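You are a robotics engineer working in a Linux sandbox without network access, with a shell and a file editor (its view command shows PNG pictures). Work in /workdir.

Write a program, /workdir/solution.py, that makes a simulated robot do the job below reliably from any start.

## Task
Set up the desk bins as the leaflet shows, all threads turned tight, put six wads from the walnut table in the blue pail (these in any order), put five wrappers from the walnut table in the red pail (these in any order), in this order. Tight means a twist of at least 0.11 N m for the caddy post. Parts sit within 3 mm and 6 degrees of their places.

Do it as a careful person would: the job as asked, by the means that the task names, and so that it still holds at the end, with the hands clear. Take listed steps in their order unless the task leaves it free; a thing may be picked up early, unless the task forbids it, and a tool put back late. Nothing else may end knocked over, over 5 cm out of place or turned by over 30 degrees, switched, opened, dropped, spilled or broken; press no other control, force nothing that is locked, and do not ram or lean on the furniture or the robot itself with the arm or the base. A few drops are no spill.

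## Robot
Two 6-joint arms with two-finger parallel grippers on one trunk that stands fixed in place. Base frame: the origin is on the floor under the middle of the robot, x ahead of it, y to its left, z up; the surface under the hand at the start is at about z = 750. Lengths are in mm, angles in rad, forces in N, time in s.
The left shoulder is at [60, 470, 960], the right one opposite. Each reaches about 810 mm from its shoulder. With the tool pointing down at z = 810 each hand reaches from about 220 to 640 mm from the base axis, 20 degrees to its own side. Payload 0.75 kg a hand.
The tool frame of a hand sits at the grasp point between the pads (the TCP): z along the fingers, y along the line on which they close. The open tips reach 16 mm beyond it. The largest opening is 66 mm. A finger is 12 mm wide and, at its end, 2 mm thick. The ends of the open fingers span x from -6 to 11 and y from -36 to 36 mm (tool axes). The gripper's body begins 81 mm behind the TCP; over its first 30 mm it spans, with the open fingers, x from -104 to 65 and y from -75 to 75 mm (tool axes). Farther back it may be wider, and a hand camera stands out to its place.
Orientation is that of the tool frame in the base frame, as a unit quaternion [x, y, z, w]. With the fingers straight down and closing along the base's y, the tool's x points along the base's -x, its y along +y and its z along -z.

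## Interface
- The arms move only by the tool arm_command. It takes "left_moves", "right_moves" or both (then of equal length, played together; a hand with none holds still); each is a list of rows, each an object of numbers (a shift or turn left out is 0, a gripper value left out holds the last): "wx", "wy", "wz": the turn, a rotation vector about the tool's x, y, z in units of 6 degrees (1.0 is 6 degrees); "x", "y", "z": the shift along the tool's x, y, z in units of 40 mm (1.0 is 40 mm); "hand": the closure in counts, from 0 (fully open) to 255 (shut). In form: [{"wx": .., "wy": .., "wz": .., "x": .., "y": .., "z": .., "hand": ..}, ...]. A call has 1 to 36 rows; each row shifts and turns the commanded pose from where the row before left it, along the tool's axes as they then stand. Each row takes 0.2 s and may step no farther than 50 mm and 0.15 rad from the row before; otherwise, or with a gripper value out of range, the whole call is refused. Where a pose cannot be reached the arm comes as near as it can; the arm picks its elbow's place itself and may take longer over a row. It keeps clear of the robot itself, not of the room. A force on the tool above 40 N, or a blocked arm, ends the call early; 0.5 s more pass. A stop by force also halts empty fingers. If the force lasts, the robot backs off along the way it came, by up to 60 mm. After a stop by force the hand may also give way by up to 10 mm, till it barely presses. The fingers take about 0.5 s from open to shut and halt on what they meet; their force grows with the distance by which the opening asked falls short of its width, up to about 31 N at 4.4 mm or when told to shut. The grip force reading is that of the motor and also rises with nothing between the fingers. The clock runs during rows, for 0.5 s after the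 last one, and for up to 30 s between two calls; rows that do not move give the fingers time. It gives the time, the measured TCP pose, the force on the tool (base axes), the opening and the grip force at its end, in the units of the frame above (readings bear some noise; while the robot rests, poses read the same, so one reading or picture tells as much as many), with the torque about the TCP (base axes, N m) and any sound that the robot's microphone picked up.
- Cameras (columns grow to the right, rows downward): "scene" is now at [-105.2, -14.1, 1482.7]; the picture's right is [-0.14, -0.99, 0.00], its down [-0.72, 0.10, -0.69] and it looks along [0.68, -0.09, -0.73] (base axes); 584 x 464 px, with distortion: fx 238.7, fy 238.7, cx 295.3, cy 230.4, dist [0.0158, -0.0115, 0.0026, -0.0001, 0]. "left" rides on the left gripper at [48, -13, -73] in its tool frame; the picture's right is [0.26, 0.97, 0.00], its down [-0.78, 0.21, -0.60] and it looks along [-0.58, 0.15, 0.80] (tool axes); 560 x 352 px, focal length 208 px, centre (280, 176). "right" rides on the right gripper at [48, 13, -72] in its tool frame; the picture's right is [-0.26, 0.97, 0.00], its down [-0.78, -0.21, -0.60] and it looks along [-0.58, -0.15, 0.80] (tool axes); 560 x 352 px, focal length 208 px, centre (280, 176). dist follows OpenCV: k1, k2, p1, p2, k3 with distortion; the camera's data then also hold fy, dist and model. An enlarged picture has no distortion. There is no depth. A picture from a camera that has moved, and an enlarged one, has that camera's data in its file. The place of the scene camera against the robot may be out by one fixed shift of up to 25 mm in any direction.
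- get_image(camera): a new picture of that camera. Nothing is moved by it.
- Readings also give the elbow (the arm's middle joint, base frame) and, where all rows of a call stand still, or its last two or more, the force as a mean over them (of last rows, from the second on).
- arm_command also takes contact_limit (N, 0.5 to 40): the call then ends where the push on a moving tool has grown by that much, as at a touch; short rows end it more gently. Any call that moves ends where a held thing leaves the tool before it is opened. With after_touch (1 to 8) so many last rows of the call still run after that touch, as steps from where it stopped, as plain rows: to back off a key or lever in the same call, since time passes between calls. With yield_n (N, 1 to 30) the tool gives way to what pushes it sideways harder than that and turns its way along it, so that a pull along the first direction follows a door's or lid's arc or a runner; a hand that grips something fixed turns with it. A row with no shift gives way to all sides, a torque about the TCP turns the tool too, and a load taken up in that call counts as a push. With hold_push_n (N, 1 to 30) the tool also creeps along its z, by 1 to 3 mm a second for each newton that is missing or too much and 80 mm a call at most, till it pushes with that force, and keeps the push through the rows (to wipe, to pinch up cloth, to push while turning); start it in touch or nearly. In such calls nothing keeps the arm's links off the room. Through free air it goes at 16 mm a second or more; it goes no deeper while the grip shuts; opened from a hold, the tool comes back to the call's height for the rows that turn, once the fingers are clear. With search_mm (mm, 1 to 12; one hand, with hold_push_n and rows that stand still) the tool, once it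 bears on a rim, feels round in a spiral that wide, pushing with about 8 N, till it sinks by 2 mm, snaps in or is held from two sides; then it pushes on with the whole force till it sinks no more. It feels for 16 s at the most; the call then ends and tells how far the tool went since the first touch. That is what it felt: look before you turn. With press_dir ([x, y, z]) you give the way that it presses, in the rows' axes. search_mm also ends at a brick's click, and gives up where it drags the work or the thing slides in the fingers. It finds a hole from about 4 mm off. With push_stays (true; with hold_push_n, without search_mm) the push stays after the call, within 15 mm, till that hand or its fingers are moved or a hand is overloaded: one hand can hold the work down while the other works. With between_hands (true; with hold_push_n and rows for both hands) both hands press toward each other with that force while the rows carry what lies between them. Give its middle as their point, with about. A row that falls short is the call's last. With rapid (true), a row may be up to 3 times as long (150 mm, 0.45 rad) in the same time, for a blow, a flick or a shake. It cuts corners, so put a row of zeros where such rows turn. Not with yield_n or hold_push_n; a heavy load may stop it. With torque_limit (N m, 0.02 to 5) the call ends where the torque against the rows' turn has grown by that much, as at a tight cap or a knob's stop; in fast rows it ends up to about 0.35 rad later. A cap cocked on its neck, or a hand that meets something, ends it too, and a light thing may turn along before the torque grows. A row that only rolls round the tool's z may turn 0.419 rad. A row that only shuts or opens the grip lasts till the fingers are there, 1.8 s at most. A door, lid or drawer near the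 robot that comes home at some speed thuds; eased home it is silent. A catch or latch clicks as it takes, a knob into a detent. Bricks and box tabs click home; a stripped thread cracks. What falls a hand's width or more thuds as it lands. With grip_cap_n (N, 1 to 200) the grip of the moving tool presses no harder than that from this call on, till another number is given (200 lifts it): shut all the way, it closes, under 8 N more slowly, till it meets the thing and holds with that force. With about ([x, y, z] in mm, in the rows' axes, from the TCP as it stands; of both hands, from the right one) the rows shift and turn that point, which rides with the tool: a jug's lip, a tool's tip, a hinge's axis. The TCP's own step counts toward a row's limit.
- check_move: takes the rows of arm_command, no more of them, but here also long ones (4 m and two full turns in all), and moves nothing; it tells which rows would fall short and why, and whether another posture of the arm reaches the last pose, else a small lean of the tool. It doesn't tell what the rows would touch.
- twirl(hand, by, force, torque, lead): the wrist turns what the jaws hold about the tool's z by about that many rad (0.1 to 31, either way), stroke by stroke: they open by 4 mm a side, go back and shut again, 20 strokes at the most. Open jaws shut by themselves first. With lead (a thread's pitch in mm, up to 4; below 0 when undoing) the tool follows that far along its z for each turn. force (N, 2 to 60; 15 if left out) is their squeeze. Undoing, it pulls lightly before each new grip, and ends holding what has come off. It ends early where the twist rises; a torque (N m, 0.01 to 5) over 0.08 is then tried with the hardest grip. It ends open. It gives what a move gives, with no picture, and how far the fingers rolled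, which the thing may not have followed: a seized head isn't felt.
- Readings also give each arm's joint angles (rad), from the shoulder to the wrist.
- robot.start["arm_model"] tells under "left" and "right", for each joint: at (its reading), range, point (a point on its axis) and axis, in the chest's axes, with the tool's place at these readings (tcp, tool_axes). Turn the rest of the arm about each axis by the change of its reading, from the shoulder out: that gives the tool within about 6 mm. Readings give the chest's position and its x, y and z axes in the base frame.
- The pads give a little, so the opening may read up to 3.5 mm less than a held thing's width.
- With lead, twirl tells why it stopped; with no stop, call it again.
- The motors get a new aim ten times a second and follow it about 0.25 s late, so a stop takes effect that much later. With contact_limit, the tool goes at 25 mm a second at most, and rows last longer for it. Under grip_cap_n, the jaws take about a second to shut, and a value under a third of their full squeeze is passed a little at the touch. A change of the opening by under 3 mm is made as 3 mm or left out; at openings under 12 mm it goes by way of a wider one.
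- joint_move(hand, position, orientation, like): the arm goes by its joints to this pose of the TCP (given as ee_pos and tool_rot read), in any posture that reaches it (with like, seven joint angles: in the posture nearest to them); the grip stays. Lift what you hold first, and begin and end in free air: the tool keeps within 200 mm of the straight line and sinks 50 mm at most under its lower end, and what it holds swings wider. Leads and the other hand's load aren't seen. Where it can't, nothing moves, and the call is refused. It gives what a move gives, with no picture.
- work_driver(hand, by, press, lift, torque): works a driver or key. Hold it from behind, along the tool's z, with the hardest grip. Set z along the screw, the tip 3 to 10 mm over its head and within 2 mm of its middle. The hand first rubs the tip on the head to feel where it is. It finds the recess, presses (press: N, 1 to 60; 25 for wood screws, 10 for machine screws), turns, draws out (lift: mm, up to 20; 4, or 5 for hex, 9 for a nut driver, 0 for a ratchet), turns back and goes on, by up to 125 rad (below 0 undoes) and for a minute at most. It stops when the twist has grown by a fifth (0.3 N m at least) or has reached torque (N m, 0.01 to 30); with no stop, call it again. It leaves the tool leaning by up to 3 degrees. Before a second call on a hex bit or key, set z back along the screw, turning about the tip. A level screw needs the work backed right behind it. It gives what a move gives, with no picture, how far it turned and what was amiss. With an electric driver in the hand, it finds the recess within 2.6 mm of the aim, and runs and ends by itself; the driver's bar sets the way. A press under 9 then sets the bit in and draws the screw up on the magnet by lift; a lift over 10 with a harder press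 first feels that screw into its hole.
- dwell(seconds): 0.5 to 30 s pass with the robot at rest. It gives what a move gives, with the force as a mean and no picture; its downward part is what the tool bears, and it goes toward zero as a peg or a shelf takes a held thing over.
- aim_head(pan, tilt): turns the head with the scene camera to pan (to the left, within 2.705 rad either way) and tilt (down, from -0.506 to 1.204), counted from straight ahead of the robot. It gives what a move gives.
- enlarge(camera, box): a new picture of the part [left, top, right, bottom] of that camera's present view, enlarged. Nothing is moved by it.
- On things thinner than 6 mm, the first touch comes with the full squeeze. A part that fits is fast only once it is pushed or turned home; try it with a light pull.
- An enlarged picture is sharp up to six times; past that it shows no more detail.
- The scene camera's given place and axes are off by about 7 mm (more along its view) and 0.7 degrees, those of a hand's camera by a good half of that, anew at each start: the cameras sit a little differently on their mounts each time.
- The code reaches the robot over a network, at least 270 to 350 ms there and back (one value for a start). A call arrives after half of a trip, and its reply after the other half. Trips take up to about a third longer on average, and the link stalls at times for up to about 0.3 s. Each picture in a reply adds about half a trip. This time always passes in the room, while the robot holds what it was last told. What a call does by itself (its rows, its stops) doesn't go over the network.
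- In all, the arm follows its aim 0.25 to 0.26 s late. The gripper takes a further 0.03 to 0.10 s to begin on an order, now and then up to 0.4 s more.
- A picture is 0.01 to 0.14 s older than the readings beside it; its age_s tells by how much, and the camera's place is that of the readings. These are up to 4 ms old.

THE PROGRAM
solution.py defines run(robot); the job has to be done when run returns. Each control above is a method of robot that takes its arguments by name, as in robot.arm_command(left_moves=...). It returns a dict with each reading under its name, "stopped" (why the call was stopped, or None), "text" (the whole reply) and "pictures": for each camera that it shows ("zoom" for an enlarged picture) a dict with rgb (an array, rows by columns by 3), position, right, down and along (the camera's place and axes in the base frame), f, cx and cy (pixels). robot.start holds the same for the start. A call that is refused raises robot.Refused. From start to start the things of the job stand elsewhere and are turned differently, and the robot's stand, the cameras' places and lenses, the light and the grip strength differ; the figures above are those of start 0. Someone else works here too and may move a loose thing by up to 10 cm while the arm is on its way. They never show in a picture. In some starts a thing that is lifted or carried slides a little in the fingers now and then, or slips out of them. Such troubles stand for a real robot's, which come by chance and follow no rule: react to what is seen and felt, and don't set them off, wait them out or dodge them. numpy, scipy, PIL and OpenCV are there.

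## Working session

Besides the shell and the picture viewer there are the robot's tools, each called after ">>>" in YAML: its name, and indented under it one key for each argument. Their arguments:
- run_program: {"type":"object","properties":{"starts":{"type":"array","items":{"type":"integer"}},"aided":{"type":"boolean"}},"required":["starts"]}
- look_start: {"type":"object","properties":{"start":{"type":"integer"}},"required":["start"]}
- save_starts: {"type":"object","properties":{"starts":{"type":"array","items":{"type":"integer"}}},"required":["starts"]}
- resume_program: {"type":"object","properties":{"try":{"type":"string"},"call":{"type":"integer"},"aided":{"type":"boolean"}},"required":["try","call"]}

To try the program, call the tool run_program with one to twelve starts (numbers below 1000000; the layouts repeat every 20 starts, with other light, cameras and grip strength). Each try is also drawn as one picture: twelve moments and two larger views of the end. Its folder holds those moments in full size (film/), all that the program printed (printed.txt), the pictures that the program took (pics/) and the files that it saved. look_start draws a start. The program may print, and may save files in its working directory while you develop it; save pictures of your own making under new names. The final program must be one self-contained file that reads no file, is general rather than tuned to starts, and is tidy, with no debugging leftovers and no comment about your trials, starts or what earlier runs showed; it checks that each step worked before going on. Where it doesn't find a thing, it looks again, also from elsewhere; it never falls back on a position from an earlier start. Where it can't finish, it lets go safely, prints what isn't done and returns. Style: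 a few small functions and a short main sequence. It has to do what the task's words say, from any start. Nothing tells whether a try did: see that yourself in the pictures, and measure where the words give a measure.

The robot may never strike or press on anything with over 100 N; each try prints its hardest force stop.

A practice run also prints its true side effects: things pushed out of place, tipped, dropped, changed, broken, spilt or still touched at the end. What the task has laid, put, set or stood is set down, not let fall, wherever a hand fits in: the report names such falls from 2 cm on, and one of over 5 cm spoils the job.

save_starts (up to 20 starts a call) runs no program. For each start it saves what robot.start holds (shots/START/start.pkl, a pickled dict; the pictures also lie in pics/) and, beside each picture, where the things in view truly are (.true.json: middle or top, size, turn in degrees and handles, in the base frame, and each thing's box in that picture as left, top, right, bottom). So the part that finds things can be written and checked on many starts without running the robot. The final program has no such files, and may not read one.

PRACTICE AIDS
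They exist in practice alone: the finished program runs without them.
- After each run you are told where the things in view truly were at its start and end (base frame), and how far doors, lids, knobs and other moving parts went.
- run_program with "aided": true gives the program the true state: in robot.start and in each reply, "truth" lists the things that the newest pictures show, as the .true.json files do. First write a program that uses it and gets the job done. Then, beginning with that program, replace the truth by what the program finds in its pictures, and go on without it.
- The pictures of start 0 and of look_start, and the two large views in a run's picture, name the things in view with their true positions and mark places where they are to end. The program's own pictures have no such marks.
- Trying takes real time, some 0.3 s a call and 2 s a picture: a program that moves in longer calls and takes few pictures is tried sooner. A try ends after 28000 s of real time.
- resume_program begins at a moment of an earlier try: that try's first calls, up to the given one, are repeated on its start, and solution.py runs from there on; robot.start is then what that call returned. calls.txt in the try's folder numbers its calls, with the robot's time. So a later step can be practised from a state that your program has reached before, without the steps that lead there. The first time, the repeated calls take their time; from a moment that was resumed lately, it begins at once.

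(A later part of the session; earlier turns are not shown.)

```bash
cd /workdir; cat src/30_*.py
```

```text
# ---------------------------------------------------------------- seeing

HUES = {'red': (-5, 14, 0.42), 'orange': (25, 11, 0.58), 'yellow': (54, 16, 0.35),
        'green': (130, 35, 0.25), 'blue': (217, 18, 0.45)}  # hue, its spread, least saturation
ON_TABLE = np.array([30, 30, 0.01, 1e-5, 1e-5, 0.3])  # how far a pose may differ from its guess
AHEAD = np.array([5, 0.01, 0.01, 1e-5, 1e-5, 1e-5])
FREE = np.array([30, 30, 30, 0.3, 0.3, 0.3])


class View:
    """A picture and the pose of its camera; hidden marks the pixels that show the robot's fingers."""

    def __init__(self, picture, pose):
        self.rgb = cv2.GaussianBlur(picture['rgb'].astype(np.float32), (0, 0), 0.9)
        self.hsv = cv2.cvtColor(self.rgb, cv2.COLOR_RGB2HSV)
        self.f, self.centre, self.pose = picture['f'], np.array([picture['cx'], picture['cy']]) - 0.5, pose
        self.hidden = np.zeros(self.rgb.shape[:2], np.uint8)
        self.masks = {}

    def project(self, points):
        local = (points - self.pose[:3, 3]) @ self.pose[:3, :3]
        return self.centre + self.f * local[..., :2] / np.maximum(local[..., 2:], 5)

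    def at_height(self, pixels, z):
        ray = np.insert((np.asarray(pixels) - self.centre) / self.f, 2, 1, axis=-1) @ self.pose[:3, :3].T
        return self.pose[:3, 3] + ray * (z - self.pose[2, 3]) / np.minimum(ray[..., 2:], -0.05)

    def scale(self, points):
        """Pixels to the mm."""
        return self.f / np.maximum((points - self.pose[:3, 3]) @ self.pose[:3, 2], 5)

    def mask(self, colour):
        if colour not in self.masks:
            hue, saturation, value = cv2.split(self.hsv)
            if colour == 'any':
                mask = value >= 0
            elif colour in ('grey', 'lit'):
                mask = (saturation < 0.42) & (self.rgb[..., 0] - self.rgb[..., 2] < 0.08 * value + 1)
            else:
                middle, spread, least = HUES[colour]
                mask = (abs((hue - middle + 180) % 360 - 180) < spread) & (saturation > least) & (value > 14)
            self.masks[colour] = (mask & (self.hidden == 0)).astype(np.uint8)
        return self.masks[colour]

    def cover(self, points, image=None, value=1):
        """Paints the convex hull of the points."""
        image = np.zeros_like(self.hidden) if image is None else image
        hull = cv2.convexHull(np.clip(self.project(points) * 16, -1e6, 1e6).round().astype(np.int32))
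        return cv2.fillConvexPoly(image, hull, value, shift=4)

    def silhouette(self, part, pose, colour=None, above=0):
        image = np.zeros_like(self.hidden)
        for piece in (piece for piece in part.pieces if piece.colour != 'lit'):
            area = self.cover(apply(pose, piece.above(above)))
            if piece.window is not None:
                area &= self.cover(apply(pose, piece.window))
            image[area > 0] = not piece.hole and colour in (None, piece.colour)
        return image


def sample(image, pixels, outside=0):
    pixels = pixels.astype(np.float32)
    return cv2.remap(image, pixels[..., 0], pixels[..., 1], cv2.INTER_LINEAR, borderValue=outside)


def depth_in(hull, pixels):
    """How far the pixels lie inside a convex polygon."""
    along = unit(np.roll(hull, -1, 0) - hull)
    inward = np.stack([-along[:, 1], along[:, 0]], 1)
    return (pixels @ inward.T - (hull * inward).sum(1)).min(1)


def hull_of(view, points):
    pixels = view.project(points)
    order = cv2.convexHull(pixels.astype(np.float32), returnPoints=False)[:, 0]
    return order, pixels[order]


def outline(view, part, pose):
    """For each piece: its colour, the points on its visible outline and their outward normals in the picture."""
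    hulls = {piece: hull_of(view, apply(pose, piece.corners)) for piece in part.pieces}
    for index, (piece, (order, hull)) in enumerate(hulls.items()):
        steps = np.roll(hull, -1, 0) - hull
        ends = np.cumsum(np.linalg.norm(steps, axis=1))
        places = np.interp(np.linspace(0, ends[-1], int(np.clip(ends[-1] / 5, 24, 160)), endpoint=False),
                           np.r_[0, ends], np.arange(len(ends) + 1))
        side = places.astype(int)
        corners = piece.corners[order]
        points = corners[side] + (np.roll(corners, -1, 0) - corners)[side] * (places - side)[:, None]
        normals = unit(np.stack([steps[side, 1], -steps[side, 0]], 1))
        pixels = view.project(apply(pose, points))
        seen = points[:, 2] >= part.sunk
        if piece.window is None:
            covers = [cover for other, (_, cover) in hulls.items() if other is not piece and other.window is None]
        else:
            seen &= depth_in(hull_of(view, apply(pose, piece.window))[1], pixels) > 2
            covers = [hull_of(view, apply(pose, other.above(points[0, 2])))[1] for other in part.pieces[index:]
                      if other.window is None and other.corners[:, 2].max() > points[0, 2] + 1]
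        for cover in covers:
            seen &= depth_in(cover, pixels) < -1
        if seen.any() and piece.colour != 'cover':
            yield piece.colour, points[seen], normals[seen] * (-1 if piece.hole else 1)


def find_edges(view, colour, pixels, normals, reach):
    """Seeks the edge of a colour along each normal; gives where it is, whether it was found, and whether it is in view."""
    offsets = np.arange(-reach - 3, reach + 3.1, 0.5)
    line = pixels[:, None] + normals[:, None] * offsets[:, None]
    across = 1.5 * np.stack([-normals[:, 1], normals[:, 0]], 1)[:, None]
    rgb = sum(sample(view.rgb, line + k * across) for k in (-1, 0, 1)) / 3
    steps, inside = rgb[:, 5:-7] - rgb[:, 7:-5], sample(view.mask(colour).astype(np.float32), line)
    slope = steps.mean(2) if colour == 'lit' else np.linalg.norm(steps, axis=2)
    apart = 1 if colour == 'lit' else 1 - 0.8 * inside[:, 12:]
    free = sample((view.hidden == 0).astype(np.float32), line) > 0.99
    free = free[:, :-12] & free[:, 12:] & free[:, 6:-6]
    offsets = offsets[6:-6]
    score = slope * inside[:, :-12] * apart * free * np.exp(-0.5 * (offsets / reach) ** 2)
    score = score[:, 1:-1] * (slope[:, 1:-1] >= np.maximum(slope[:, :-2], slope[:, 2:]))
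    best, rows = score.argmax(1) + 1, np.arange(len(pixels))
    before, peak, after = (slope[rows, best + k] for k in (-1, 0, 1))
    offset = offsets[best] + 0.25 * (before - after) / np.minimum(before - 2 * peak + after, -1e-6)
    return pixels + normals * offset[:, None], score.max(1) > 0.5, free[:, len(offsets) // 2]


def fit(sights, guess, spread, reaches=(7, 4, 2, 1.2), edges=outline):
    """Draws the outline of a shape onto the edges in the pictures; sights are pairs of a view and the shape.

    Gives the pose and the share of the visible outline that lies on an edge.
    """
    pose, share = guess, 0.0
    if getattr(sights[0][1], 'round', False):
        spread = np.r_[spread[:5], 1e-5]
    for reach in reaches:
        matches, in_view = [], 0
        for view, shape in sights:
            for colour, points, normals in edges(view, shape, pose):
                placed = apply(pose, points)
                span = float(np.clip(reach * np.median(view.scale(placed)), 2, 40))
                targets, found, free = find_edges(view, colour, view.project(placed), normals, span)
                matches.append((view, points[found], normals[found], targets[found], span))
                in_view += free.sum()
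        for _ in range(4):
            normal, gradient, close = np.diag(spread ** -2.0), change_between(pose, guess) / spread ** 2, 0
            for view, points, normals, targets, span in matches:
                placed = apply(pose, points)
                pixels, scale = view.project(placed), view.scale(placed)
                miss = ((targets - pixels) * normals).sum(1)
                outward = -((pixels - view.centre) * normals).sum(1) / view.f
                pull = np.column_stack([normals, outward]) @ view.pose[:3, :3].T * scale[:, None]
                rows = np.hstack([pull, np.cross(placed - pose[:3, 3], pull)])
                weight = 0.3 / (1 + (miss / max(0.7, span / 4)) ** 2)
                normal += rows.T @ (rows * weight[:, None])
                gradient += rows.T @ (weight * miss)
                close += (abs(miss) < np.maximum(1.2, 0.7 * scale)).sum()
            pose = nudged(pose, np.linalg.solve(normal, gradient))
            share = close / max(in_view, 30)
    return pose, share


def best_shift(view, part, pose, slack):
    """Slides the part's silhouette over the mask of its colour; gives the best score and the pose there."""
    middle = apply(pose, [0, 0, part.height / 2])
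    margin = int(np.clip(5 * view.scale(middle), 2, 12))
    shape, whole = view.silhouette(part, pose, part.colour, part.sunk), view.silhouette(part, pose, part.colour)
    around = cv2.dilate(shape, np.ones((2 * margin + 1,) * 2, np.uint8))
    if shape.sum() < 20:
        return -1.0, pose
    x, y, width, height = cv2.boundingRect(around)
    around &= 1 - whole
    template = (shape / shape.sum() - 0.7 * around / max(around.sum(), 1))[y:y + height, x:x + width]
    pad = int(slack * view.scale(middle)) + 1
    mask = np.pad(view.mask(part.colour), pad)[y:y + height + 2 * pad, x:x + width + 2 * pad]
    scores = cv2.matchTemplate(mask.astype(np.float32), template.astype(np.float32), cv2.TM_CCORR)
    _, score, _, peak = cv2.minMaxLoc(scores)
    moved = view.at_height(view.project(middle) + np.array(peak) - pad, middle[2])
    return score, slide(*(moved - middle)) @ pose


def blobs(view, mask, z, least_area):
    """The middles, at height z, of the mask's patches that are at least so large (mm^2)."""
    _, _, stats, middles = cv2.connectedComponentsWithStats(mask)
    points = view.at_height(middles[1:], z)
    return points[stats[1:, cv2.CC_STAT_AREA] > least_area * view.scale(points) ** 2]


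def search(view, part, guesses, slack):
    """The best match of a part near any of the guessed poses, and its score."""
    score, pose = max((best_shift(view, part, guess, slack) for guess in guesses), key=lambda found: found[0], default=(-1, None))
    return (score, pose) if pose is None else best_shift(view, part, pose, 15)


def match(view, part, guess):
    """The pose of a part that is at the guess or near it; else None."""
    pose, share = fit([(view, part)], guess, ON_TABLE)
    if share < 0.6:
        pose, share = fit([(view, part)], search(view, part, [guess], 35)[1], ON_TABLE)
    return pose if share > 0.5 else None


def find_owl(view, pose):
    """The pose of a pail with the yaw that its owl shows; None where the owl does not face the camera."""
    facing = on_table(*pose[:2, 3], np.arctan2(*(view.pose - pose)[1::-1, 3]) + np.pi / 2, pose[2, 3] - TABLE)
    degrees, z = np.meshgrid(np.arange(-75, 75.1, 0.5), np.arange(36, 92.0))
    wall = (48.8 + 0.077 * z)[..., None] * np.stack([np.sin(degrees * DEG), -np.cos(degrees * DEG), 0 * z], -1)
    rgb = sample(view.rgb, view.project(apply(facing, wall + z[..., None] * [0, 0, 1]))) + 1
    pattern = np.zeros(z.shape, np.float32)
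    for middle, height, half_width, half_height, pale in OWL:
        pattern[np.hypot((degrees - middle) / half_width, (z - height) / half_height) < 1] = pale
    pattern = cv2.GaussianBlur(pattern, (0, 0), 1.5)[:, abs(degrees[0] + 5) < 18.1]
    scores = cv2.matchTemplate(rgb.min(2) / rgb.max(2), pattern, cv2.TM_CCOEFF_NORMED)[0]
    return facing @ spin(Z, (degrees[0, scores.argmax()] + 23) * DEG) if scores.max() > 0.6 else None


def stitch(tiles):
    """One picture from enlarged pictures that share a camera."""
    f = tiles[0]['f']
    corners = np.array([(np.array(corner) - [tile['cx'], tile['cy']]) * f / tile['f']
                        for tile in tiles for corner in ((0, 0), tile['rgb'].shape[1::-1])])
    cx, cy = -corners.min(0)
    rgb = np.zeros((*np.ptp(corners, axis=0).astype(int)[::-1], 3), np.uint8)
    for tile in tiles:
        k = f / tile['f']
        warp = np.array([[k, 0, cx - 0.5 - k * (tile['cx'] - 0.5)], [0, k, cy - 0.5 - k * (tile['cy'] - 0.5)]])
        cv2.warpAffine(tile['rgb'], warp, rgb.shape[1::-1], rgb, borderMode=cv2.BORDER_TRANSPARENT)
    return dict(tiles[0], rgb=rgb, cx=cx, cy=cy)


def disc(diameter):
    return cv2.getStructuringElement(cv2.MORPH_ELLIPSE, (int(diameter) | 1,) * 2)


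class TableMap:
    """A view redrawn as from straight above, at the height of the litter, without the parts that are known."""

    def __init__(self, view, xs, ys, known, whole_table=False):
        self.eye, self.cell = view.pose[:3, 3], 1.5 if whole_table else 0.5
        grid = np.meshgrid(np.arange(*xs, self.cell), np.arange(*ys, self.cell), [TABLE + 12], indexing='ij')
        self.points = np.stack(grid, -1)[:, :, 0]
        pixels = view.project(self.points)
        blur = 0.4 * self.cell * view.scale(self.points.mean((0, 1)))
        colour = np.log((8 if whole_table else 30) + sample(cv2.GaussianBlur(view.rgb, (0, 0), blur) if blur > 0.8 else view.rgb, pixels))
        covered = view.hidden | (view.hsv[..., 2] < 0.5)
        for part, pose in known.items():
            covered |= view.silhouette(part, pose)
        self.open = 1 - cv2.dilate(sample(covered, pixels, 1), self.disc(13 if whole_table else 7))
        if whole_table:
            self.open &= self.between_edges(colour)
        self.light = colour.mean(2)
        grain = abs(self.light - cv2.GaussianBlur(self.light, (0, 0), 2.5))
        self.rough = (cv2.GaussianBlur(grain, (0, 0), 2) > (0.04 if whole_table else 0.025)) & self.open
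        self.yellow = sample(view.mask('yellow'), pixels)
        self.bare = self.open & (1 - cv2.morphologyEx(self.rough, cv2.MORPH_OPEN, self.disc(10)))

    def disc(self, diameter):
        return disc(diameter / self.cell)

    def between_edges(self, colour):
        """Marks the columns between the table's left and right edge."""
        ys = self.points[0, :, 1]
        steps = np.linalg.norm(np.roll(colour, 4, 1) - np.roll(colour, -4, 1), axis=2)
        edges = ys[np.ma.median(np.ma.array(steps, mask=self.open == 0), axis=0).filled(1) > 0.13]
        return (ys > max(edges[edges < -430], default=-np.inf)) & (ys < min(edges[edges > 430], default=np.inf))

    def leaflet(self):
        """Points on the largest patterned thing at the back of the table."""
        behind = (self.points[..., 0] > 640) & (abs(self.points[..., 1]) < 470)
        _, labels, stats, _ = cv2.connectedComponentsWithStats(self.rough & behind)
        cells = labels == 1 + np.argmax(np.r_[stats[1:, cv2.CC_STAT_AREA], 0])
        return self.points[cells & (cells.sum() > 2500)][:, :2]

    def litter(self):
        """The kind and pose of each crumpled thing."""
        solid = cv2.morphologyEx(self.rough | self.yellow & self.open, cv2.MORPH_CLOSE, self.disc(8))
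        count, labels = cv2.connectedComponents(cv2.morphologyEx(solid, cv2.MORPH_OPEN, self.disc(19)))
        for label in range(1, count):
            patch = labels == label
            around = self.light[(cv2.dilate(patch.astype(np.uint8), self.disc(22)) > patch) & (self.open > 0)]
            for cells in self.split(np.argwhere(patch)):
                points, yellow, light = (layer[tuple(cells.T)] for layer in (self.points, self.yellow, self.light))
                middle = points.mean(0)
                smear = 5 * (middle - self.eye)[:2] / (middle - self.eye)[2]
                sizes, axes = np.linalg.eigh(np.cov(points[:, :2].T) - np.outer(smear, smear))
                pale = len(around) and np.percentile(light, 85) > np.median(around) + 0.05
                if len(cells) * self.cell ** 2 > 600 and sizes[1] < 28 ** 2 and (pale or yellow.mean() > 0.22):
                    yield 'wrapper' if yellow.mean() > 0.22 else 'wad', on_table(*middle[:2], np.arctan2(axes[1, 1], axes[0, 1]))

    def split(self, cells):
        """Parts a patch that is as large as two or three things."""
        count = int(len(cells) * self.cell ** 2 / 2400 + 0.4)
        if not 2 <= count <= 4:
            return [cells]
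        labels = cv2.kmeans(cells.astype(np.float32), count, None, (cv2.TERM_CRITERIA_MAX_ITER, 20, 0), 3, cv2.KMEANS_PP_CENTERS)[1]
        return [cells[labels[:, 0] == k] for k in range(count)]

    def bare_spots(self, radius):
        """Places with nothing but table for that far round."""
        room = cv2.distanceTransform(np.pad(self.bare.astype(np.uint8), 1), cv2.DIST_L2, 5)[1:-1, 1:-1] * self.cell
        return self.points[::14, ::14][room[::14, ::14] > radius][:, :2]
```

```bash
cd /workdir; cat src/40_*.py src/50_*.py
```

```text
# ---------------------------------------------------------------- the arms

UPPER_ARM, FOREARM, HAND = 305.9, 300.0, 199.7
JOINT_AXES = (Z, Y, Y, Z, Y, Z)
LOWEST = np.array([-2.2, -1.2, 0.36, -2.4, 0.25, -3.04])
HIGHEST = np.array([2.2, 1.39, 2.6, 2.4, 2.10, 3.04])
DOWN = spin(Y, np.pi)
STICTION = np.array([0.16, 0.7, 0.4, 0.16, 0.22, 0.18]) * DEG  # how far each joint trails its command
STIFFNESS = np.array([61, 252, 240, 47, 135, 30]) * 1000  # N mm/rad
SWAY = np.outer([-2.2, 2, -1.8, 1.6, -1.4, 1.2, -1, 0.8, -0.6, 0.4, 0], STICTION * [1, 1, -1, 1, 1, 1])
ERROR_SPREAD = np.r_[np.array([0.7, 0.7, 0.9, 2.5, 2.5, 3.5]) * DEG,  # offsets of the joints
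                     12, 12, 10, 0.5 * DEG, 0.5 * DEG,  # place of the shoulder
                     0.4, 0.4, 0.8, 0.2 * DEG, 0.2 * DEG, 0.2 * DEG]  # place of the camera
FINGER = np.array([(16, -3.5, 8, 0, 2), (-20, -14, 16, 3, 18), (-47, -26, 26, 5, 28), (-80, -26, 26, 5, 28)])  # z, xs, ys
HAND_BOXES = (((-20, 35), (-75, 75), (-115, -79)), ((35, 65), (-38, 38), (-105, -72)),
              ((-104, -20), (-38, 38), (-160, -105)), ((-38, 38), (-38, 38), (-200, -115)))


def joint_frames(angles):
    """The frames of the six joints and of the tool, seen from the shoulder."""
    frames, pose = [], np.eye(4)
    for k, (axis, length) in enumerate(zip(JOINT_AXES, (0, UPPER_ARM, FOREARM, 0, 0, HAND))):
        frames.append(pose @ spin(axis, angles[..., k]))
        pose = frames[-1] @ slide(z=length)
    return frames + [pose]


def joint_angles(tool, least_bend=0.0):
    """The angles that give the tool this pose, seen from the shoulder; a stretched arm where it is too far."""
    x, y, z = np.moveaxis(tool[..., :3, 3] - HAND * tool[..., :3, 2], -1, 0)
    bend = np.arccos(np.clip((x * x + y * y + z * z - UPPER_ARM ** 2 - FOREARM ** 2) / (2 * UPPER_ARM * FOREARM), -1, 1))
    swing, bend = np.arctan2(y, x), np.maximum(bend, least_bend)
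    lift = np.arctan2(np.hypot(x, y), z) - np.arctan2(FOREARM * np.sin(bend), UPPER_ARM + FOREARM * np.cos(bend))
    wrist = spin(Y, -lift - bend) @ spin(Z, -swing) @ tool
    return np.stack([swing, lift, bend, np.arctan2(wrist[..., 1, 2], wrist[..., 0, 2]),
                     np.arccos(np.clip(wrist[..., 2, 2], -1, 1)), np.arctan2(wrist[..., 2, 1], -wrist[..., 2, 0])], -1)


def droop(angles):
    """How far the arm's weight pulls each joint from its command."""
    outreach = np.linalg.norm(joint_frames(angles)[-1][..., :2, 3], axis=-1)
    return (np.array([0, 0.1, 0.35, 0, 0, 0]) + np.multiply.outer(outreach, [0, 0.0019, 0, 0, 0, 0])) * DEG


def leeway(angles):
    """How far the joints are from the nearest end of their ranges."""
    return np.minimum(angles - LOWEST, HIGHEST - angles).min(-1)


def paced(aims, speed):
    """Joint angles along a path through the aims, for each row of at most so many mm."""
    aims = np.vstack([np.linspace(a, b, 2 + int(abs(b - a).max() / 0.02))[:-1] for a, b in zip(aims, aims[1:])] + [aims[-1]])
    poses = joint_frames(aims)[-1]
    steps = change_between(poses[:-1], poses[1:])
    spent = np.cumsum(np.maximum(np.linalg.norm(steps[:, :3], axis=1) / speed, np.linalg.norm(steps[:, 3:], axis=1) / 0.14))
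    marks = np.linspace(0, spent[-1], 2 + int(spent[-1]))[1:]
    return np.stack([np.interp(marks, np.r_[0, spent], column) for column in aims.T], 1)


def finger_points(opening, side, depths=(16, 9, 2, -6, -14, -23, -34, -47, -63, -80)):
    sections = np.stack([np.interp(np.negative(depths), -FINGER[:, 0], column) for column in FINGER.T], 1)
    points = np.vstack([block((left, (left + right) / 2, right), (inner, outer), (z,)) for z, left, right, inner, outer in sections])
    return (points + [0, opening / 2, 0]) * [1, side, 1]


def finger_edges(view, opening, pose):
    """The outline of the fingertips in the hand's camera; pose is that of the tool, taken about the camera."""
    lines = (((13.9, 13.7, -11), (8.85, 2.8, 14.2), 12), ((6.6, 0, 16), (-2, 0, 16), 6), ((-1.8, 0.07, 14.2), (-13.9, 3.4, -20), 12))
    for (start, end, count), side in itertools.product(lines, (1, -1)):
        points = (np.linspace(start, end, count) + [0, opening / 2, 0]) * [1, side, 1] - view.pose[:3, 3]
        along = unit(np.gradient(view.project(apply(pose, points)), axis=0))
        yield 'any', points, along @ [[0, 1], [-1, 0]]


def camera_pose(picture):
    return frame(picture['position'], np.stack([picture['right'], picture['down'], picture['along']], 1))


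def zoom(robot, camera, wide, pixels, margin=8):
    """An enlarged picture that holds these pixels of the camera's wide view."""
    size = np.array(wide.rgb.shape[1::-1], float)
    pixels = np.clip(pixels + 0.5, 0, size)
    extent = size * np.clip(((np.ptp(pixels, axis=0) + 2 * margin) / size).max(), 0.07, 1)
    corner = np.clip((pixels.min(0) + pixels.max(0) - extent) / 2, 0, size - extent)
    return robot.enlarge(camera=camera, box=[*map(float, corner), *map(float, corner + extent)])['pictures']['zoom']


class Arm:
    """Moves an arm to true poses, making up for its calibrated errors and for the friction in its joints."""

    def __init__(self, robot, side):
        self.robot, self.side, self.sign = robot, side, 1 if side == 'left' else -1
        self.shoulder = slide(60, 470 * self.sign, 960)
        self.given_mount = frame((48.1, -12.7 * self.sign, -72.7), np.transpose(
            [[0.256 * self.sign, 0.9666, 0], [-0.7755, 0.2054 * self.sign, -0.597], [-0.5772, 0.1528 * self.sign, 0.8022]]))
        self.mount = self.given_mount
        self.wide = View(robot.start['pictures'][side], self.mount)
        self.error, self.sightings = np.zeros(len(ERROR_SPREAD)), []
        self.home = joint_angles(slide(220, 50 * self.sign, 120) @ DOWN)
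        self.load, self.load_pose = None, None  # the part in the hand and its pose in the tool's frame
        self.snapped = False
        self.read(robot.start)
        self.aim, self.trim = self.angles - droop(self.angles), np.zeros(6)  # the command, and what it needs beyond the droop

    def read(self, reply):
        tool = frame(reply[f'{self.side}_ee_pos'], Rotation.from_quat(reply[f'{self.side}_tool_rot']).as_matrix())
        self.angles = joint_angles(inverse(self.shoulder) @ tool)
        self.opening, self.force = reply[f'{self.side}_grip_width'], np.array(reply[f'{self.side}_contact_force'])
        self.twist = reply[f'{self.side}_wrist_torque'][Z]
        self.snapped |= 'snap' in str(reply.get('heard'))
        return reply

    def true_frames(self, angles, error=None):
        error = self.error if error is None else error
        base = nudged(self.shoulder, np.r_[error[6:11], 0])
        return [base @ pose for pose in joint_frames(angles + error[:6])]

    def angles_for(self, pose, least_bend=0.0):
        base = nudged(self.shoulder, np.r_[self.error[6:11], 0])
        return joint_angles(inverse(base) @ pose, least_bend) - self.error[:6]

    def bearing(self, pose):
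        return np.arctan2(pose[..., 1, 3] - self.shoulder[1, 3], pose[..., 0, 3] - self.shoulder[0, 3])

    @property
    def pose(self):
        return self.true_frames(self.angles)[-1]

    def command(self, rows, **options):
        reply = self.read(self.robot.arm_command(**{f'{self.side}_moves': rows}, **options))
        if reply['stopped'] or 'out of reach' in reply['text']:
            self.aim = self.angles - droop(self.angles) + self.trim
        if self.load and 'left the tool' in str(reply['stopped']):
            name, self.load = self.load.name, None
            self.back_out(min(self.opening + 16, 66))
            raise Trouble(f'the {name} has slipped out of the fingers')
        return reply

    def send(self, aims, **options):
        """Runs the command through these joint angles, one to a row; gives why it was stopped, or None."""
        poses = joint_frames(np.vstack([self.aim, aims]))[-1]
        steps = change_between(np.eye(4), inverse(poses[:-1]) @ poses[1:]) / np.repeat([40, 6 * DEG], 3)
        rows = [dict(zip(('x', 'y', 'z', 'wx', 'wy', 'wz'), map(float, step))) for step in steps]
        for first in range(0, len(rows), 36):
            reply = self.command(rows[first:first + 36], **options)
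            if reply['stopped'] or 'out of reach' in reply['text']:
                return reply['stopped'] or 'out of reach'
        self.aim = aims[-1]
        return None

    def give(self, push):
        """How far the joints give when the tool pushes straight down with this force."""
        *joints, tool = self.true_frames(self.angles)
        levers = [np.cross(joint[:3, axis], tool[:3, 3] - joint[:3, 3])[Z] for joint, axis in zip(joints, JOINT_AXES)]
        return -push * np.array(levers) / STIFFNESS

    def follow(self, path, speed=40, push=0.0, **options):
        """Moves through a list of joint angles at so many mm a row; the command leads each joint by its friction."""
        path = np.vstack([self.angles, path])
        lead = self.trim - droop(path[1:]) + STICTION * np.tanh(np.diff(path, axis=0) / (0.1 * DEG)) + self.give(push)
        aims = np.vstack([self.aim, np.stack([path[:-1] + lead, path[1:] + lead], 1).reshape(-1, 6)])
        return self.send(paced(aims, speed), **options)

    def line(self, start, end):
        """The joint angles along the straight line between two poses, or as near to it as the arm reaches."""
        change = change_between(start, end)
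        count = 2 + int(max(np.linalg.norm(change[:3]) / 20, np.linalg.norm(change[3:]) / 0.15))
        return self.angles_for(np.array([nudged(start, change * share) for share in np.linspace(0, 1, count)]), LOWEST[2] - 0.06)

    def go(self, pose, speed=15, **options):
        return self.follow(self.line(self.pose, pose)[1:], speed, **options)

    def settle(self, pose, tolerance=0.9, tries=3):
        """Corrects the command until the tool has come to this pose; a fading sway frees the joints from their friction."""
        goal = self.angles_for(pose, LOWEST[2] - 0.06)
        for _ in range(tries):
            off = change_between(self.pose, pose)
            if max(*abs(off[:3] / [1, 1, 2]), 100 * np.linalg.norm(off[3:])) < tolerance or self.send(goal - droop(goal) + self.trim + SWAY):
                break
            self.trim = self.trim + 0.7 * (goal - self.angles)

    def roll(self, angle, step, **options):
        """Turns the last joint alone to this angle, by so much a row."""
        aims = np.linspace(self.aim, np.r_[self.aim[:5], angle], 2 + int(abs(angle - self.aim[5]) / step))
        return self.send(np.vstack([aims[1:], aims[-1]]), **options)

    def relax(self):
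        """Takes the command back to where the tool is, so that it presses on nothing."""
        self.send(paced(np.array([self.aim, self.angles - droop(self.angles) + self.trim]), 20))

    def grip(self, opening, **options):
        """Opens the fingers that far; 0 shuts them on what lies between."""
        if opening == 0 or abs(opening - self.opening) > 2:
            self.command([{'hand': float(np.interp(opening, (0, 19, 35, 50, 66), (255, 180, 120, 60, 0)))}], **options)
        return self.opening

    def back_out(self, opening):
        self.grip(opening)
        self.go(self.pose @ slide(z=-45))

    def rest_at(self, angles):
        """Ends a move with a joint move, after which the commanded pose is known again."""
        tool = self.shoulder @ joint_frames(angles)[-1]
        with contextlib.suppress(self.robot.Refused):
            self.read(self.robot.joint_move(hand=self.side, position=tool[:3, 3].tolist(),
                                            orientation=Rotation.from_matrix(tool[:3, :3]).as_quat().tolist()))
            self.aim, self.trim = angles, np.zeros(6)

    def hide(self, view, whole_arm=False):
        """Marks where the fingers, or all of the arm, stand in a view."""
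        for side in (1, -1):
            fingers = finger_points(self.opening - 1.6, side, (16, -20, -48)) * [1.1, 1.04, 1.03]
            view.cover(apply(self.pose, fingers), view.hidden)
        if whole_arm:
            frames = self.true_frames(self.angles)
            for pose, box in [(frames[-1], box) for box in HAND_BOXES] + [(frames[2], ((-42, 42), (-42, 42), (0, FOREARM + 40)))]:
                view.cover(apply(pose, block(*box)), view.hidden)
        return view

    def look(self, points):
        """An enlarged view of these points from the hand's camera."""
        picture = zoom(self.robot, self.side, self.wide, self.wide.project(apply(inverse(self.pose), points)))
        self.angles = joint_angles(inverse(self.shoulder) @ camera_pose(picture) @ inverse(self.given_mount))
        return self.hide(View(picture, self.pose @ nudged(self.mount, self.error[11:])))

    def find_fingers(self):
        """Finds where the camera sits on the hand, from its pictures of the fingertips."""
        sights = []
        for opening in (36, 50, 66):
            self.grip(opening)
            picture = zoom(self.robot, self.side, self.wide, self.wide.project(block((-15, 20), (-46, 46), (-5, 16))))
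            sights.append((View(picture, self.given_mount), self.opening))
        self.mount = fit_mount(sights, self.given_mount)

    def calibrate(self):
        """Fits the arm's errors to all sightings: joint angles, a landmark's pose in the camera and its true pose."""
        angles, seen, true = map(np.array, zip(*self.sightings))

        def misses(scaled):
            error = scaled * ERROR_SPREAD
            off = change_between(true, self.true_frames(angles, error)[-1] @ nudged(self.mount, error[11:]) @ seen)
            return np.r_[(off / [0.6, 0.6, 0.8, 0.3 * DEG, 0.3 * DEG, 0.15 * DEG]).ravel(), scaled]

        self.error = least_squares(misses, self.error / ERROR_SPREAD, loss='soft_l1', f_scale=1.5).x * ERROR_SPREAD


def fit_mount(sights, mount):
    guess = slide(*mount[:3, 3])
    shifts = block(*[np.arange(-11, 11.1)] * 3)
    scores = 0
    for view, opening in sights:
        for _, points, normals in finger_edges(view, opening, guess):
            pixels = view.project(apply(guess, points[::2]) + shifts[:, None])
            step = sample(view.rgb, pixels + 4 * normals[::2]) - sample(view.rgb, pixels - 4 * normals[::2])
            scores = scores + np.minimum(np.linalg.norm(step, axis=2), 25).sum(1)
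    found, share = fit(sights, slide(*shifts[scores.argmax()]) @ guess, np.repeat([3, 0.15 * DEG], 3), (1.5, 1, 0.6), finger_edges)
    return guess @ inverse(found) @ mount


# ---------------------------------------------------------------- what is where on the table

LOOSE = (BLUE_PAIL, RED_PAIL, YELLOW_RING, GREEN_RING, KNOB, RED_SIGN, BLUE_SIGN, POST)
TABLE_X, TABLE_Y = (205, 880), (-760, 760)


class Bench:
    """The robot, and the poses of all things as they were last seen."""

    def __init__(self, robot):
        self.robot = robot
        self.left, self.right = self.arms = Arm(robot, 'left'), Arm(robot, 'right')
        self.poses, self.mounted = {}, set()
        self.wide = self.map = None
        self.decoys = []  # places where the table only looks like litter to the scene camera
        self.failures, self.chance = 0, np.random.default_rng(0)  # after a failure, other grips get their chance
        self.leaflet = np.array([[TABLE_X[1], -100], [TABLE_X[1], 100], [TABLE_X[1] + 50, 0]])

    def aim_head(self):
        self.robot.aim_head(pan=0, tilt=0.85)
        picture = self.robot.get_image(camera='scene')['pictures']['scene']
        self.wide = View(picture, camera_pose(picture))

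    def scene_view(self, picture):
        view = View(picture, self.wide.pose)
        for arm in self.arms:
            arm.hide(view, whole_arm=True)
        return view

    def look(self, points, margin=4):
        """An enlarged view of these points from the scene camera."""
        return self.scene_view(zoom(self.robot, 'scene', self.wide, self.wide.project(points), margin))

    def overview(self):
        pixels = self.wide.project(block(TABLE_X, TABLE_Y, (TABLE, TABLE + 20)))
        (left, top), (right, bottom) = np.clip([pixels.min(0), pixels.max(0)], 0, self.wide.rgb.shape[1::-1])
        cuts = np.linspace(left, right, 4)
        tiles = [zoom(self.robot, 'scene', self.wide, np.array([[a, top - 6], [b, bottom]]), 3) for a, b in zip(cuts, cuts[1:])]
        return self.scene_view(stitch(tiles))

    def place_caddy(self, pose):
        self.poses[CADDY] = on_table(*pose[:2, 3], yaw_of(pose))
        self.poses.update({part: self.poses[CADDY] @ SEATS[part] for part in self.mounted})

    def shape(self, part):
        """The part as it shows now."""
        if part is CADDY:
            return assembly(self.mounted)
        if RING_OF.get(part) in self.mounted:
            part_to_ring = inverse(SEATS[part]) @ SEATS[RING_OF[part]]
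            pieces = part.pieces + [piece.moved(part_to_ring) for piece in RING_OF[part].pieces]
            return replace(part, pieces=pieces, sunk=hidden_foot(part))
        return replace(part, sunk=hidden_foot(part)) if part in self.mounted else part

    def find_caddy(self, view, spread=ON_TABLE):
        """The caddy's pose: near where it was, or else where its blue and its red side show."""
        shape = self.shape(CADDY)
        sides = (blobs(view, view.mask(part.colour), TABLE + (75 if part in self.mounted else PLATE), 900) for part in (BLUE_PAIL, RED_PAIL))
        guesses = [on_table(*(blue + red)[:2] / 2, np.arctan2(*(red - blue)[1::-1])) @ slide(y=-WELL_Y)
                   for blue, red in itertools.product(*sides) if abs(np.linalg.norm((red - blue)[:2]) - 2 * WELL_X) < 25]
        for guess in (self.poses.get(CADDY), search(view, shape, guesses, 20)[1]):
            if guess is not None:
                pose, share = fit([(self.look(apply(guess, shape.corners)), shape)], guess, spread, (10, 7, 4, 2, 1.2, 1.2))
                if share > 0.6:
                    return pose
        raise Trouble('the caddy is not to be seen')

    def find(self, part, view):
        """Seeks a loose part on the whole table; the colour of parts that were found before is passed over."""
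        lift = RACK_FLOOR if part.sunk else 0
        seeds = blobs(view, view.mask(part.colour), TABLE + lift + (part.height + part.sunk) / 2, 250)
        if part is POST and BLUE_SIGN in self.poses:
            seeds = np.vstack([seeds, apply(self.poses[BLUE_SIGN], [0, 35, 0])])
        seeds = [seed for seed in seeds if TABLE_X[0] < seed[0] < TABLE_X[1] and TABLE_Y[0] < seed[1] < TABLE_Y[1]]
        found = [search(view, part, [on_table(*seed[:2], yaw, lift) for yaw in part.yaws], part.radius + 20) for seed in seeds]
        for _, guess in sorted((match for match in found if match[0] > 0.25), key=lambda match: -match[0]):
            pose, share = fit([(view, part)], guess, ON_TABLE)
            if 0.3 < share < 0.55:
                pose, share = fit([(self.look(apply(pose, part.corners), 8), part)], pose, ON_TABLE)
            if share > 0.45:
                return pose
        return None

    def survey(self):
        """Looks at the whole table and finds the loose parts and the litter anew, but for what an arm hides."""
        view = self.overview()
        self.poses = {part: pose for part, pose in self.poses.items() if part not in (self.left.load, self.right.load)
                      and (part in (CADDY, RACK) or (view.silhouette(part, pose) & view.hidden).any())}
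        self.place_caddy(self.find_caddy(view))
        for part in (*self.poses, *(part for part in LOOSE if part not in (*self.mounted, self.left.load, self.right.load))):
            pose = self.poses[part] if part in self.poses else self.find(part, view)
            if pose is not None:
                self.poses[part] = pose
                if part is not RACK:
                    area = cv2.dilate(view.silhouette(part, pose, above=part.sunk), disc(5))
                    for colour in {piece.colour for piece in part.pieces}:
                        view.mask(colour)[area > 0] = 0
        for part, offset in ((BLUE_SIGN, 0), (RED_SIGN, 35)):
            if part in self.poses and part not in self.mounted:
                self.poses[RACK] = self.poses[part] @ slide(0, offset, -RACK_FLOOR)
        if BLUE_SIGN not in self.poses and RED_SIGN in self.poses and RED_SIGN not in self.mounted:
            self.poses[BLUE_SIGN] = self.poses[RACK] @ slide(z=RACK_FLOOR)  # hidden behind the red one
        self.map = TableMap(view, TABLE_X, TABLE_Y, self.poses, whole_table=True)
        self.leaflet = cv2.convexHull(np.vstack([self.leaflet, self.map.leaflet()]).astype(np.float32))[:, 0]
        self.note_litter(self.map, self.decoys)

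    def note_litter(self, table_map, passed_over=()):
        known = [*passed_over, *(self.poses[piece] for piece in self.litter('wad', 'wrapper'))]
        for name, pose in table_map.litter():
            on_the_table = depth_in(self.leaflet, pose[None, :2, 3])[0] < -8 and TABLE_X[0] < pose[0, 3] < TABLE_X[1] - 60
            if on_the_table and all(distance(pose, other) > 25 for other in known):
                self.poses[scrap(name)] = pose

    def kit(self):
        return {part: pose for part, pose in self.poses.items() if part in (CADDY, RACK, *LOOSE)}

    def room(self, changes=()):
        """The room as it is, or with some things elsewhere or, for None, gone."""
        return Room({part: pose for part, pose in {**self.poses, **dict(changes)}.items() if pose is not None}, self.leaflet)

    def arm_for(self, part):
        return self.left if part in (KNOB, BLUE_PAIL, YELLOW_RING) or part.name == 'wad' else self.right

    def litter(self, *names):
        return [part for part in self.poses if part.name in names]
```

```bash
cd /workdir; cat src/60_*.py src/75_*.py
```

```text
# ---------------------------------------------------------------- keeping clear

PLATFORM_X, PLATFORM_TOP = 210.0, 835.0


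def box_points(*spans):
    points = block(*(np.linspace(a, b, 2 + int((b - a) / 25)) for a, b in spans))
    return points[((points == points.min(0)) | (points == points.max(0))).any(1)]


HAND_POINTS = np.vstack([box_points(*box) for box in HAND_BOXES])


class Room:
    """The table, the robot's platform, the leaflet and the things on the table."""

    def __init__(self, poses, leaflet):
        tubes = [(*apply(pose, [x, y, 0])[:2], middle, half, pose[2, 3] + bottom, pose[2, 3] + top)
                 for part, pose in poses.items() for x, y, middle, half, bottom, top in part.tubes]
        for a, b in zip(leaflet, np.roll(leaflet, 1, 0)):
            tubes += [(x + 12, y, 0, 15, TABLE, TABLE + 330) for x, y in np.linspace(a, b, 2 + int(np.linalg.norm(b - a) / 18))[1:]]
        self.tubes = np.array(tubes, np.float32)

    def gaps(self, points, enough=40, table=TABLE):
        """The distance of each point from the nearest thing, as far as it is below enough."""
        x, y, z = np.moveaxis(points.astype(np.float32), -1, 0)
        platform = np.maximum(0.9 * (x - PLATFORM_X) + 0.4 * (z - TABLE), z - PLATFORM_TOP)
        gaps = np.minimum(np.minimum(z - table, platform), enough)
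        least, most = points.min((0, 1), initial=1e4), points.max((0, 1), initial=-1e4)
        for middle_x, middle_y, middle, half, bottom, top in self.tubes:
            span = middle + half + enough
            if not (least[0] - span < middle_x < most[0] + span and least[1] - span < middle_y < most[1] + span):
                continue
            near = (abs(x - middle_x) < span) & (abs(y - middle_y) < span) & (z < top + enough)
            beside = abs(np.hypot(x[near] - middle_x, y[near] - middle_y) - middle) - half
            above = np.maximum(z[near] - top, bottom - z[near])
            gap = np.hypot(np.maximum(beside, 0), np.maximum(above, 0)) + np.minimum(np.maximum(beside, above), 0)
            gaps[near] = np.minimum(gaps[near], gap)
        return gaps

    def clearance(self, arm, angles, opening, load=None, enough=40):
        """For each row of joint angles, how near the hand, the forearm and the load's points come to anything."""
        frames = arm.true_frames(np.reshape(angles, (-1, 6)))
        tip = np.vstack([finger_points(opening, 1), finger_points(opening, -1), np.empty((0, 3)) if load is None else load])
        forearm = apply(frames[2], block((0,), (0,), np.linspace(120, FOREARM, 5)))
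        return np.min([self.gaps(apply(frames[-1], tip), enough, TABLE - 10).min(1),
                       self.gaps(apply(frames[-1], HAND_POINTS), enough + 4).min(1) - 4,
                       self.gaps(forearm, enough + 50).min(1) - 50], 0)


def load_points(arm):
    if arm.load is None:
        return None
    corners = arm.load.corners
    return apply(arm.load_pose, corners[::1 + len(corners) // 80])


def way_out(arm, pose, height, outreach):
    """Joint angles that lead from a pose straight up to this height, and then in to this distance from the shoulder."""
    top, outward = slide(z=max(height - pose[2, 3], 0)) @ pose, (pose - arm.shoulder)[:2, 3]
    inner = slide(*outward * min(outreach / np.linalg.norm(outward) - 1, 0)) @ top
    return np.vstack([arm.line(pose, top), arm.line(top, inner)])


def route(room, arm, goal, margin):
    """The lowest way up, over and down to the goal's joint angles that keeps clear, else the clearest."""
    start, end = arm.pose, arm.true_frames(goal)[-1]
    at_ends = room.clearance(arm, [arm.angles, goal], arm.opening, load_points(arm), margin)
    options = []
    for height, outreach in itertools.product(min(start[2, 3], end[2, 3]) + np.arange(0, 360, 20), (np.inf, 560)):
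        up, down = way_out(arm, start, height, outreach), way_out(arm, end, height, outreach)[::-1]
        over = np.linspace(up[-1], down[0], 2 + int(abs(down[0] - up[-1]).max() / 0.05))
        path = np.vstack([up, over, down])
        needed = np.repeat([0.7 * at_ends[0] - 1, margin - 1, 0.7 * at_ends[1] - 1], [len(up), len(over), len(down)])
        gaps = room.clearance(arm, path, arm.opening, load_points(arm), margin)
        if leeway(path).min() > -0.15 and abs(path[:, 5]).max() < HIGHEST[5]:
            if (gaps >= needed).all():
                return path
            options.append(((gaps - np.minimum(needed, 8)).min(), path))
    spare, path = max(options, key=lambda option: option[0], default=(-99, None))
    if spare < -4:
        raise Trouble(f'the {arm.side} arm has no clear way')
    return path


def travel(bench, arm, goal, margin=22):
    """Takes the hand, and what it holds, to these joint angles."""
    if abs(goal - arm.angles).max() > 0.02:
        stopped = arm.follow(route(bench.room(), arm, goal, margin), 30 if arm.load else 42)
        if stopped:
            raise Trouble(f'the {arm.side} arm was stopped: {stopped}')


def park(bench, but=None):
    """Takes the empty hands out of the scene camera's sight."""
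    for arm in bench.arms:
        if arm is not but and not arm.load and abs(arm.home - arm.angles).max() > 0.05:
            travel(bench, arm, arm.home)
            arm.rest_at(arm.home)


# ---------------------------------------------------------------- calibrating the arms

def views_onto(bench, arm, place, most_slant, ranges, margin):
    """Joint angles, drawn at random, that show this place to the hand's camera."""
    bearing, slant, roll, away = np.random.default_rng(len(arm.sightings)).uniform(
        (-np.pi, 0, -np.pi, ranges[0]), (np.pi, most_slant, np.pi, ranges[1]), (2500, 4)).T
    tools = (place @ spin(Z, bearing) @ spin(Y, slant) @ slide(z=away) @ DOWN @ spin(Z, roll)
             @ spin(Y, 20 * DEG) @ slide(*-arm.mount[:3, 3]))
    angles = arm.angles_for(tools)
    good = (leeway(angles) > 0.1) & (abs(angles[:, 3]) < 1.3) & (tools[:, 2, 2] < -0.5) & (tools[:, 1, 3] * arm.sign > -200)
    angles = angles[good][:300]
    return angles[bench.room().clearance(arm, angles, 66, enough=margin + 1) > margin]


def viewpoints(bench, arm, count, margin):
    """Joint angles that show the caddy to the hand's camera, as unlike each other and the earlier ones as may be."""
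    angles = views_onto(bench, arm, bench.poses[CADDY], 58 * DEG, (190, 380), margin)
    chosen = [sighting[0] for sighting in arm.sightings] or [arm.home]
    for _ in range(min(count, len(angles))):
        unlike = np.linalg.norm((angles[:, None] - chosen) * [1.5, 1.5, 1.5, 1.2, 1.2, 0.5], axis=2).min(1)
        chosen.append(angles[unlike.argmax()])
    return sorted(chosen[max(len(arm.sightings), 1):], key=lambda angles: angles[5])


def sight_caddy(bench, arm):
    """Finds the caddy in the hand's camera, and refits the arm's errors so that it lies where the scene camera saw it."""
    caddy, rough = bench.poses[CADDY], len(arm.sightings) < 3
    view = arm.look(apply(caddy, block((-150, 150), (-74, 74), (0, 30)) * (1.35 if rough else 1.05)))
    guess = search(view, CADDY, [caddy @ spin(Z, turn * DEG) for turn in (-6, 0, 6)], 70)[1] if rough else caddy
    pose, share = fit([(view, CADDY)], guess, FREE, (14, 8, 4, 2, 1.2, 1.2) if rough else (6, 4, 2, 1.2, 1.2))
    if share > 0.6:
        arm.sightings.append((arm.angles, inverse(view.pose) @ pose, caddy))
        arm.calibrate()


def calibrate(bench, arm, count, margin):
    goal = len(arm.sightings) + count - 1
    for _ in range(3):
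        for angles in viewpoints(bench, arm, goal + 1 - len(arm.sightings), margin):
            travel(bench, arm, angles, margin - 10)
            sight_caddy(bench, arm)
        if len(arm.sightings) >= goal:
            return park(bench)
    raise Trouble(f"the {arm.side} hand's camera does not find the caddy")


def get_ready(bench):
    for arm in bench.arms:
        start = arm.pose
        arm.follow(np.vstack([arm.line(start, slide(z=max(1040 - start[2, 3], 0)) @ start), arm.home]))
        arm.rest_at(arm.home)
    bench.aim_head()
    seen = bench.find_caddy(bench.overview(), FREE)
    bench.place_caddy(seen)
    bench.wide.pose = bench.poses[CADDY] @ inverse(seen) @ bench.wide.pose
    bench.survey()
    for arm in bench.arms:
        arm.find_fingers()
        calibrate(bench, arm, 5, 60)


# ---------------------------------------------------------------- bringing the caddy within reach of both arms

WORKPLACE = on_table(338, 0, -90 * DEG)
TURNING_X = 400.0
BY_BOTH_WELLS = Grips(from_above(slide(0, WELL_Y, 28) @ spin(Z, np.pi / 2), LEANS[2:-2]), 66, (50, 60))
BY_ONE_WALL = Grips(resting(from_above(slide([[-WELL_X], [WELL_X]], WELL_Y) @ all_round(54.5, 0)), 0, PLATE + 5), 26, (2.5, 10))
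BY_ONE_WALL.costs += np.linalg.norm(BY_ONE_WALL.poses[:, :2, 3], axis=1) / 40
FOOTPRINT = box_points((-150, 150), (-74, 74), (10, 25))


def turn_to_go(pose):
    return wrap(yaw_of(WORKPLACE) - yaw_of(pose))


def caddy_lane(pose):
    """The outline of the ground that the caddy will cross, and that the hands need beside it."""
    areas = [apply(pose, FOOTPRINT * [1.1, 1, 1]), apply(WORKPLACE, FOOTPRINT * [1.25, 1.2, 1])]
    if abs(turn_to_go(pose)) > 35 * DEG:
        areas.append(circle(180, 0, TURNING_X))
    return cv2.convexHull(np.vstack(areas)[:, :2].astype(np.float32))[:, 0]


def clear_lane(bench):
    """Moves the small things out of the caddy's way, each to the side of the arm that will need it."""
    lane = caddy_lane(bench.poses[CADDY])
    behind = bench.poses[CADDY][0, 3] + 40
    for _ in range(20):
        in_way = [part for part, pose in bench.poses.items() if part is not CADDY and part is not RACK and not part.sunk
                  and depth_in(lane, pose[None, :2, 3])[0] > -min(part.radius, 30) and pose[0, 3] < behind]
        if not in_way:
            return
        if not any(move_aside(bench, part, lane, wanted) for wanted in (True, False) for part in in_way):
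            raise Trouble(f"the {in_way[0].name} is in the caddy's way")


def move_aside(bench, part, lane, to_its_side):
    arm = bench.arm_for(part)
    spots = free_spots(bench, part, np.array([330, 330 * arm.sign]) if to_its_side else bench.poses[part][:2, 3], lane)
    return shift_to(bench, part, spots[in_easy_reach(arm, spots)] if to_its_side else spots, lambda place: True)


def next_stages(pose):
    """Where the caddy might go next and by which grips, the best first."""
    x, y, yaw, turn = pose[0, 3], pose[1, 3], yaw_of(pose), turn_to_go(pose)
    if abs(turn) < 35 * DEG:
        yield WORKPLACE, BY_BOTH_WELLS
    else:
        for share in (1, 0.5):
            if x < TURNING_X + 40:
                yield on_table(TURNING_X, 0, yaw + share * np.clip(turn, -100 * DEG, 100 * DEG)), BY_BOTH_WELLS
        yield on_table(TURNING_X, 0, yaw), BY_BOTH_WELLS
    for grips, step, share in itertools.product((BY_BOTH_WELLS, BY_ONE_WALL), (130, 70), (1, 0.4)):
        if x > TURNING_X + 20:
            yield on_table(max(x - step, TURNING_X), y * share, yaw), grips
    yield on_table(x + 15, y + np.sign(y) * 40, yaw), BY_ONE_WALL


def drag_once(bench):
    others = bench.room({CADDY: None, **dict.fromkeys(bench.mounted)})
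    for goal, grips in next_stages(bench.poses[CADDY]):
        gaps = others.gaps(apply(between(bench.poses[CADDY], goal), FOOTPRINT), table=0).min(1)
        if gaps.min() > min(gaps[0] - 2, 8) and lead_to(bench, CADDY, grips, goal):
            return
    raise Trouble('there is no way to draw the caddy nearer')


def fetch_caddy(bench):
    for _ in range(8):
        pose = bench.poses[CADDY]
        if abs(pose[0, 3] - WORKPLACE[0, 3]) < 9 and abs(pose[1, 3]) < 15 and abs(turn_to_go(pose)) < 5 * DEG:
            return
        clear_lane(bench)
        drag_once(bench)
        park(bench)
        bench.survey()
    raise Trouble('the caddy does not come to its place')
```

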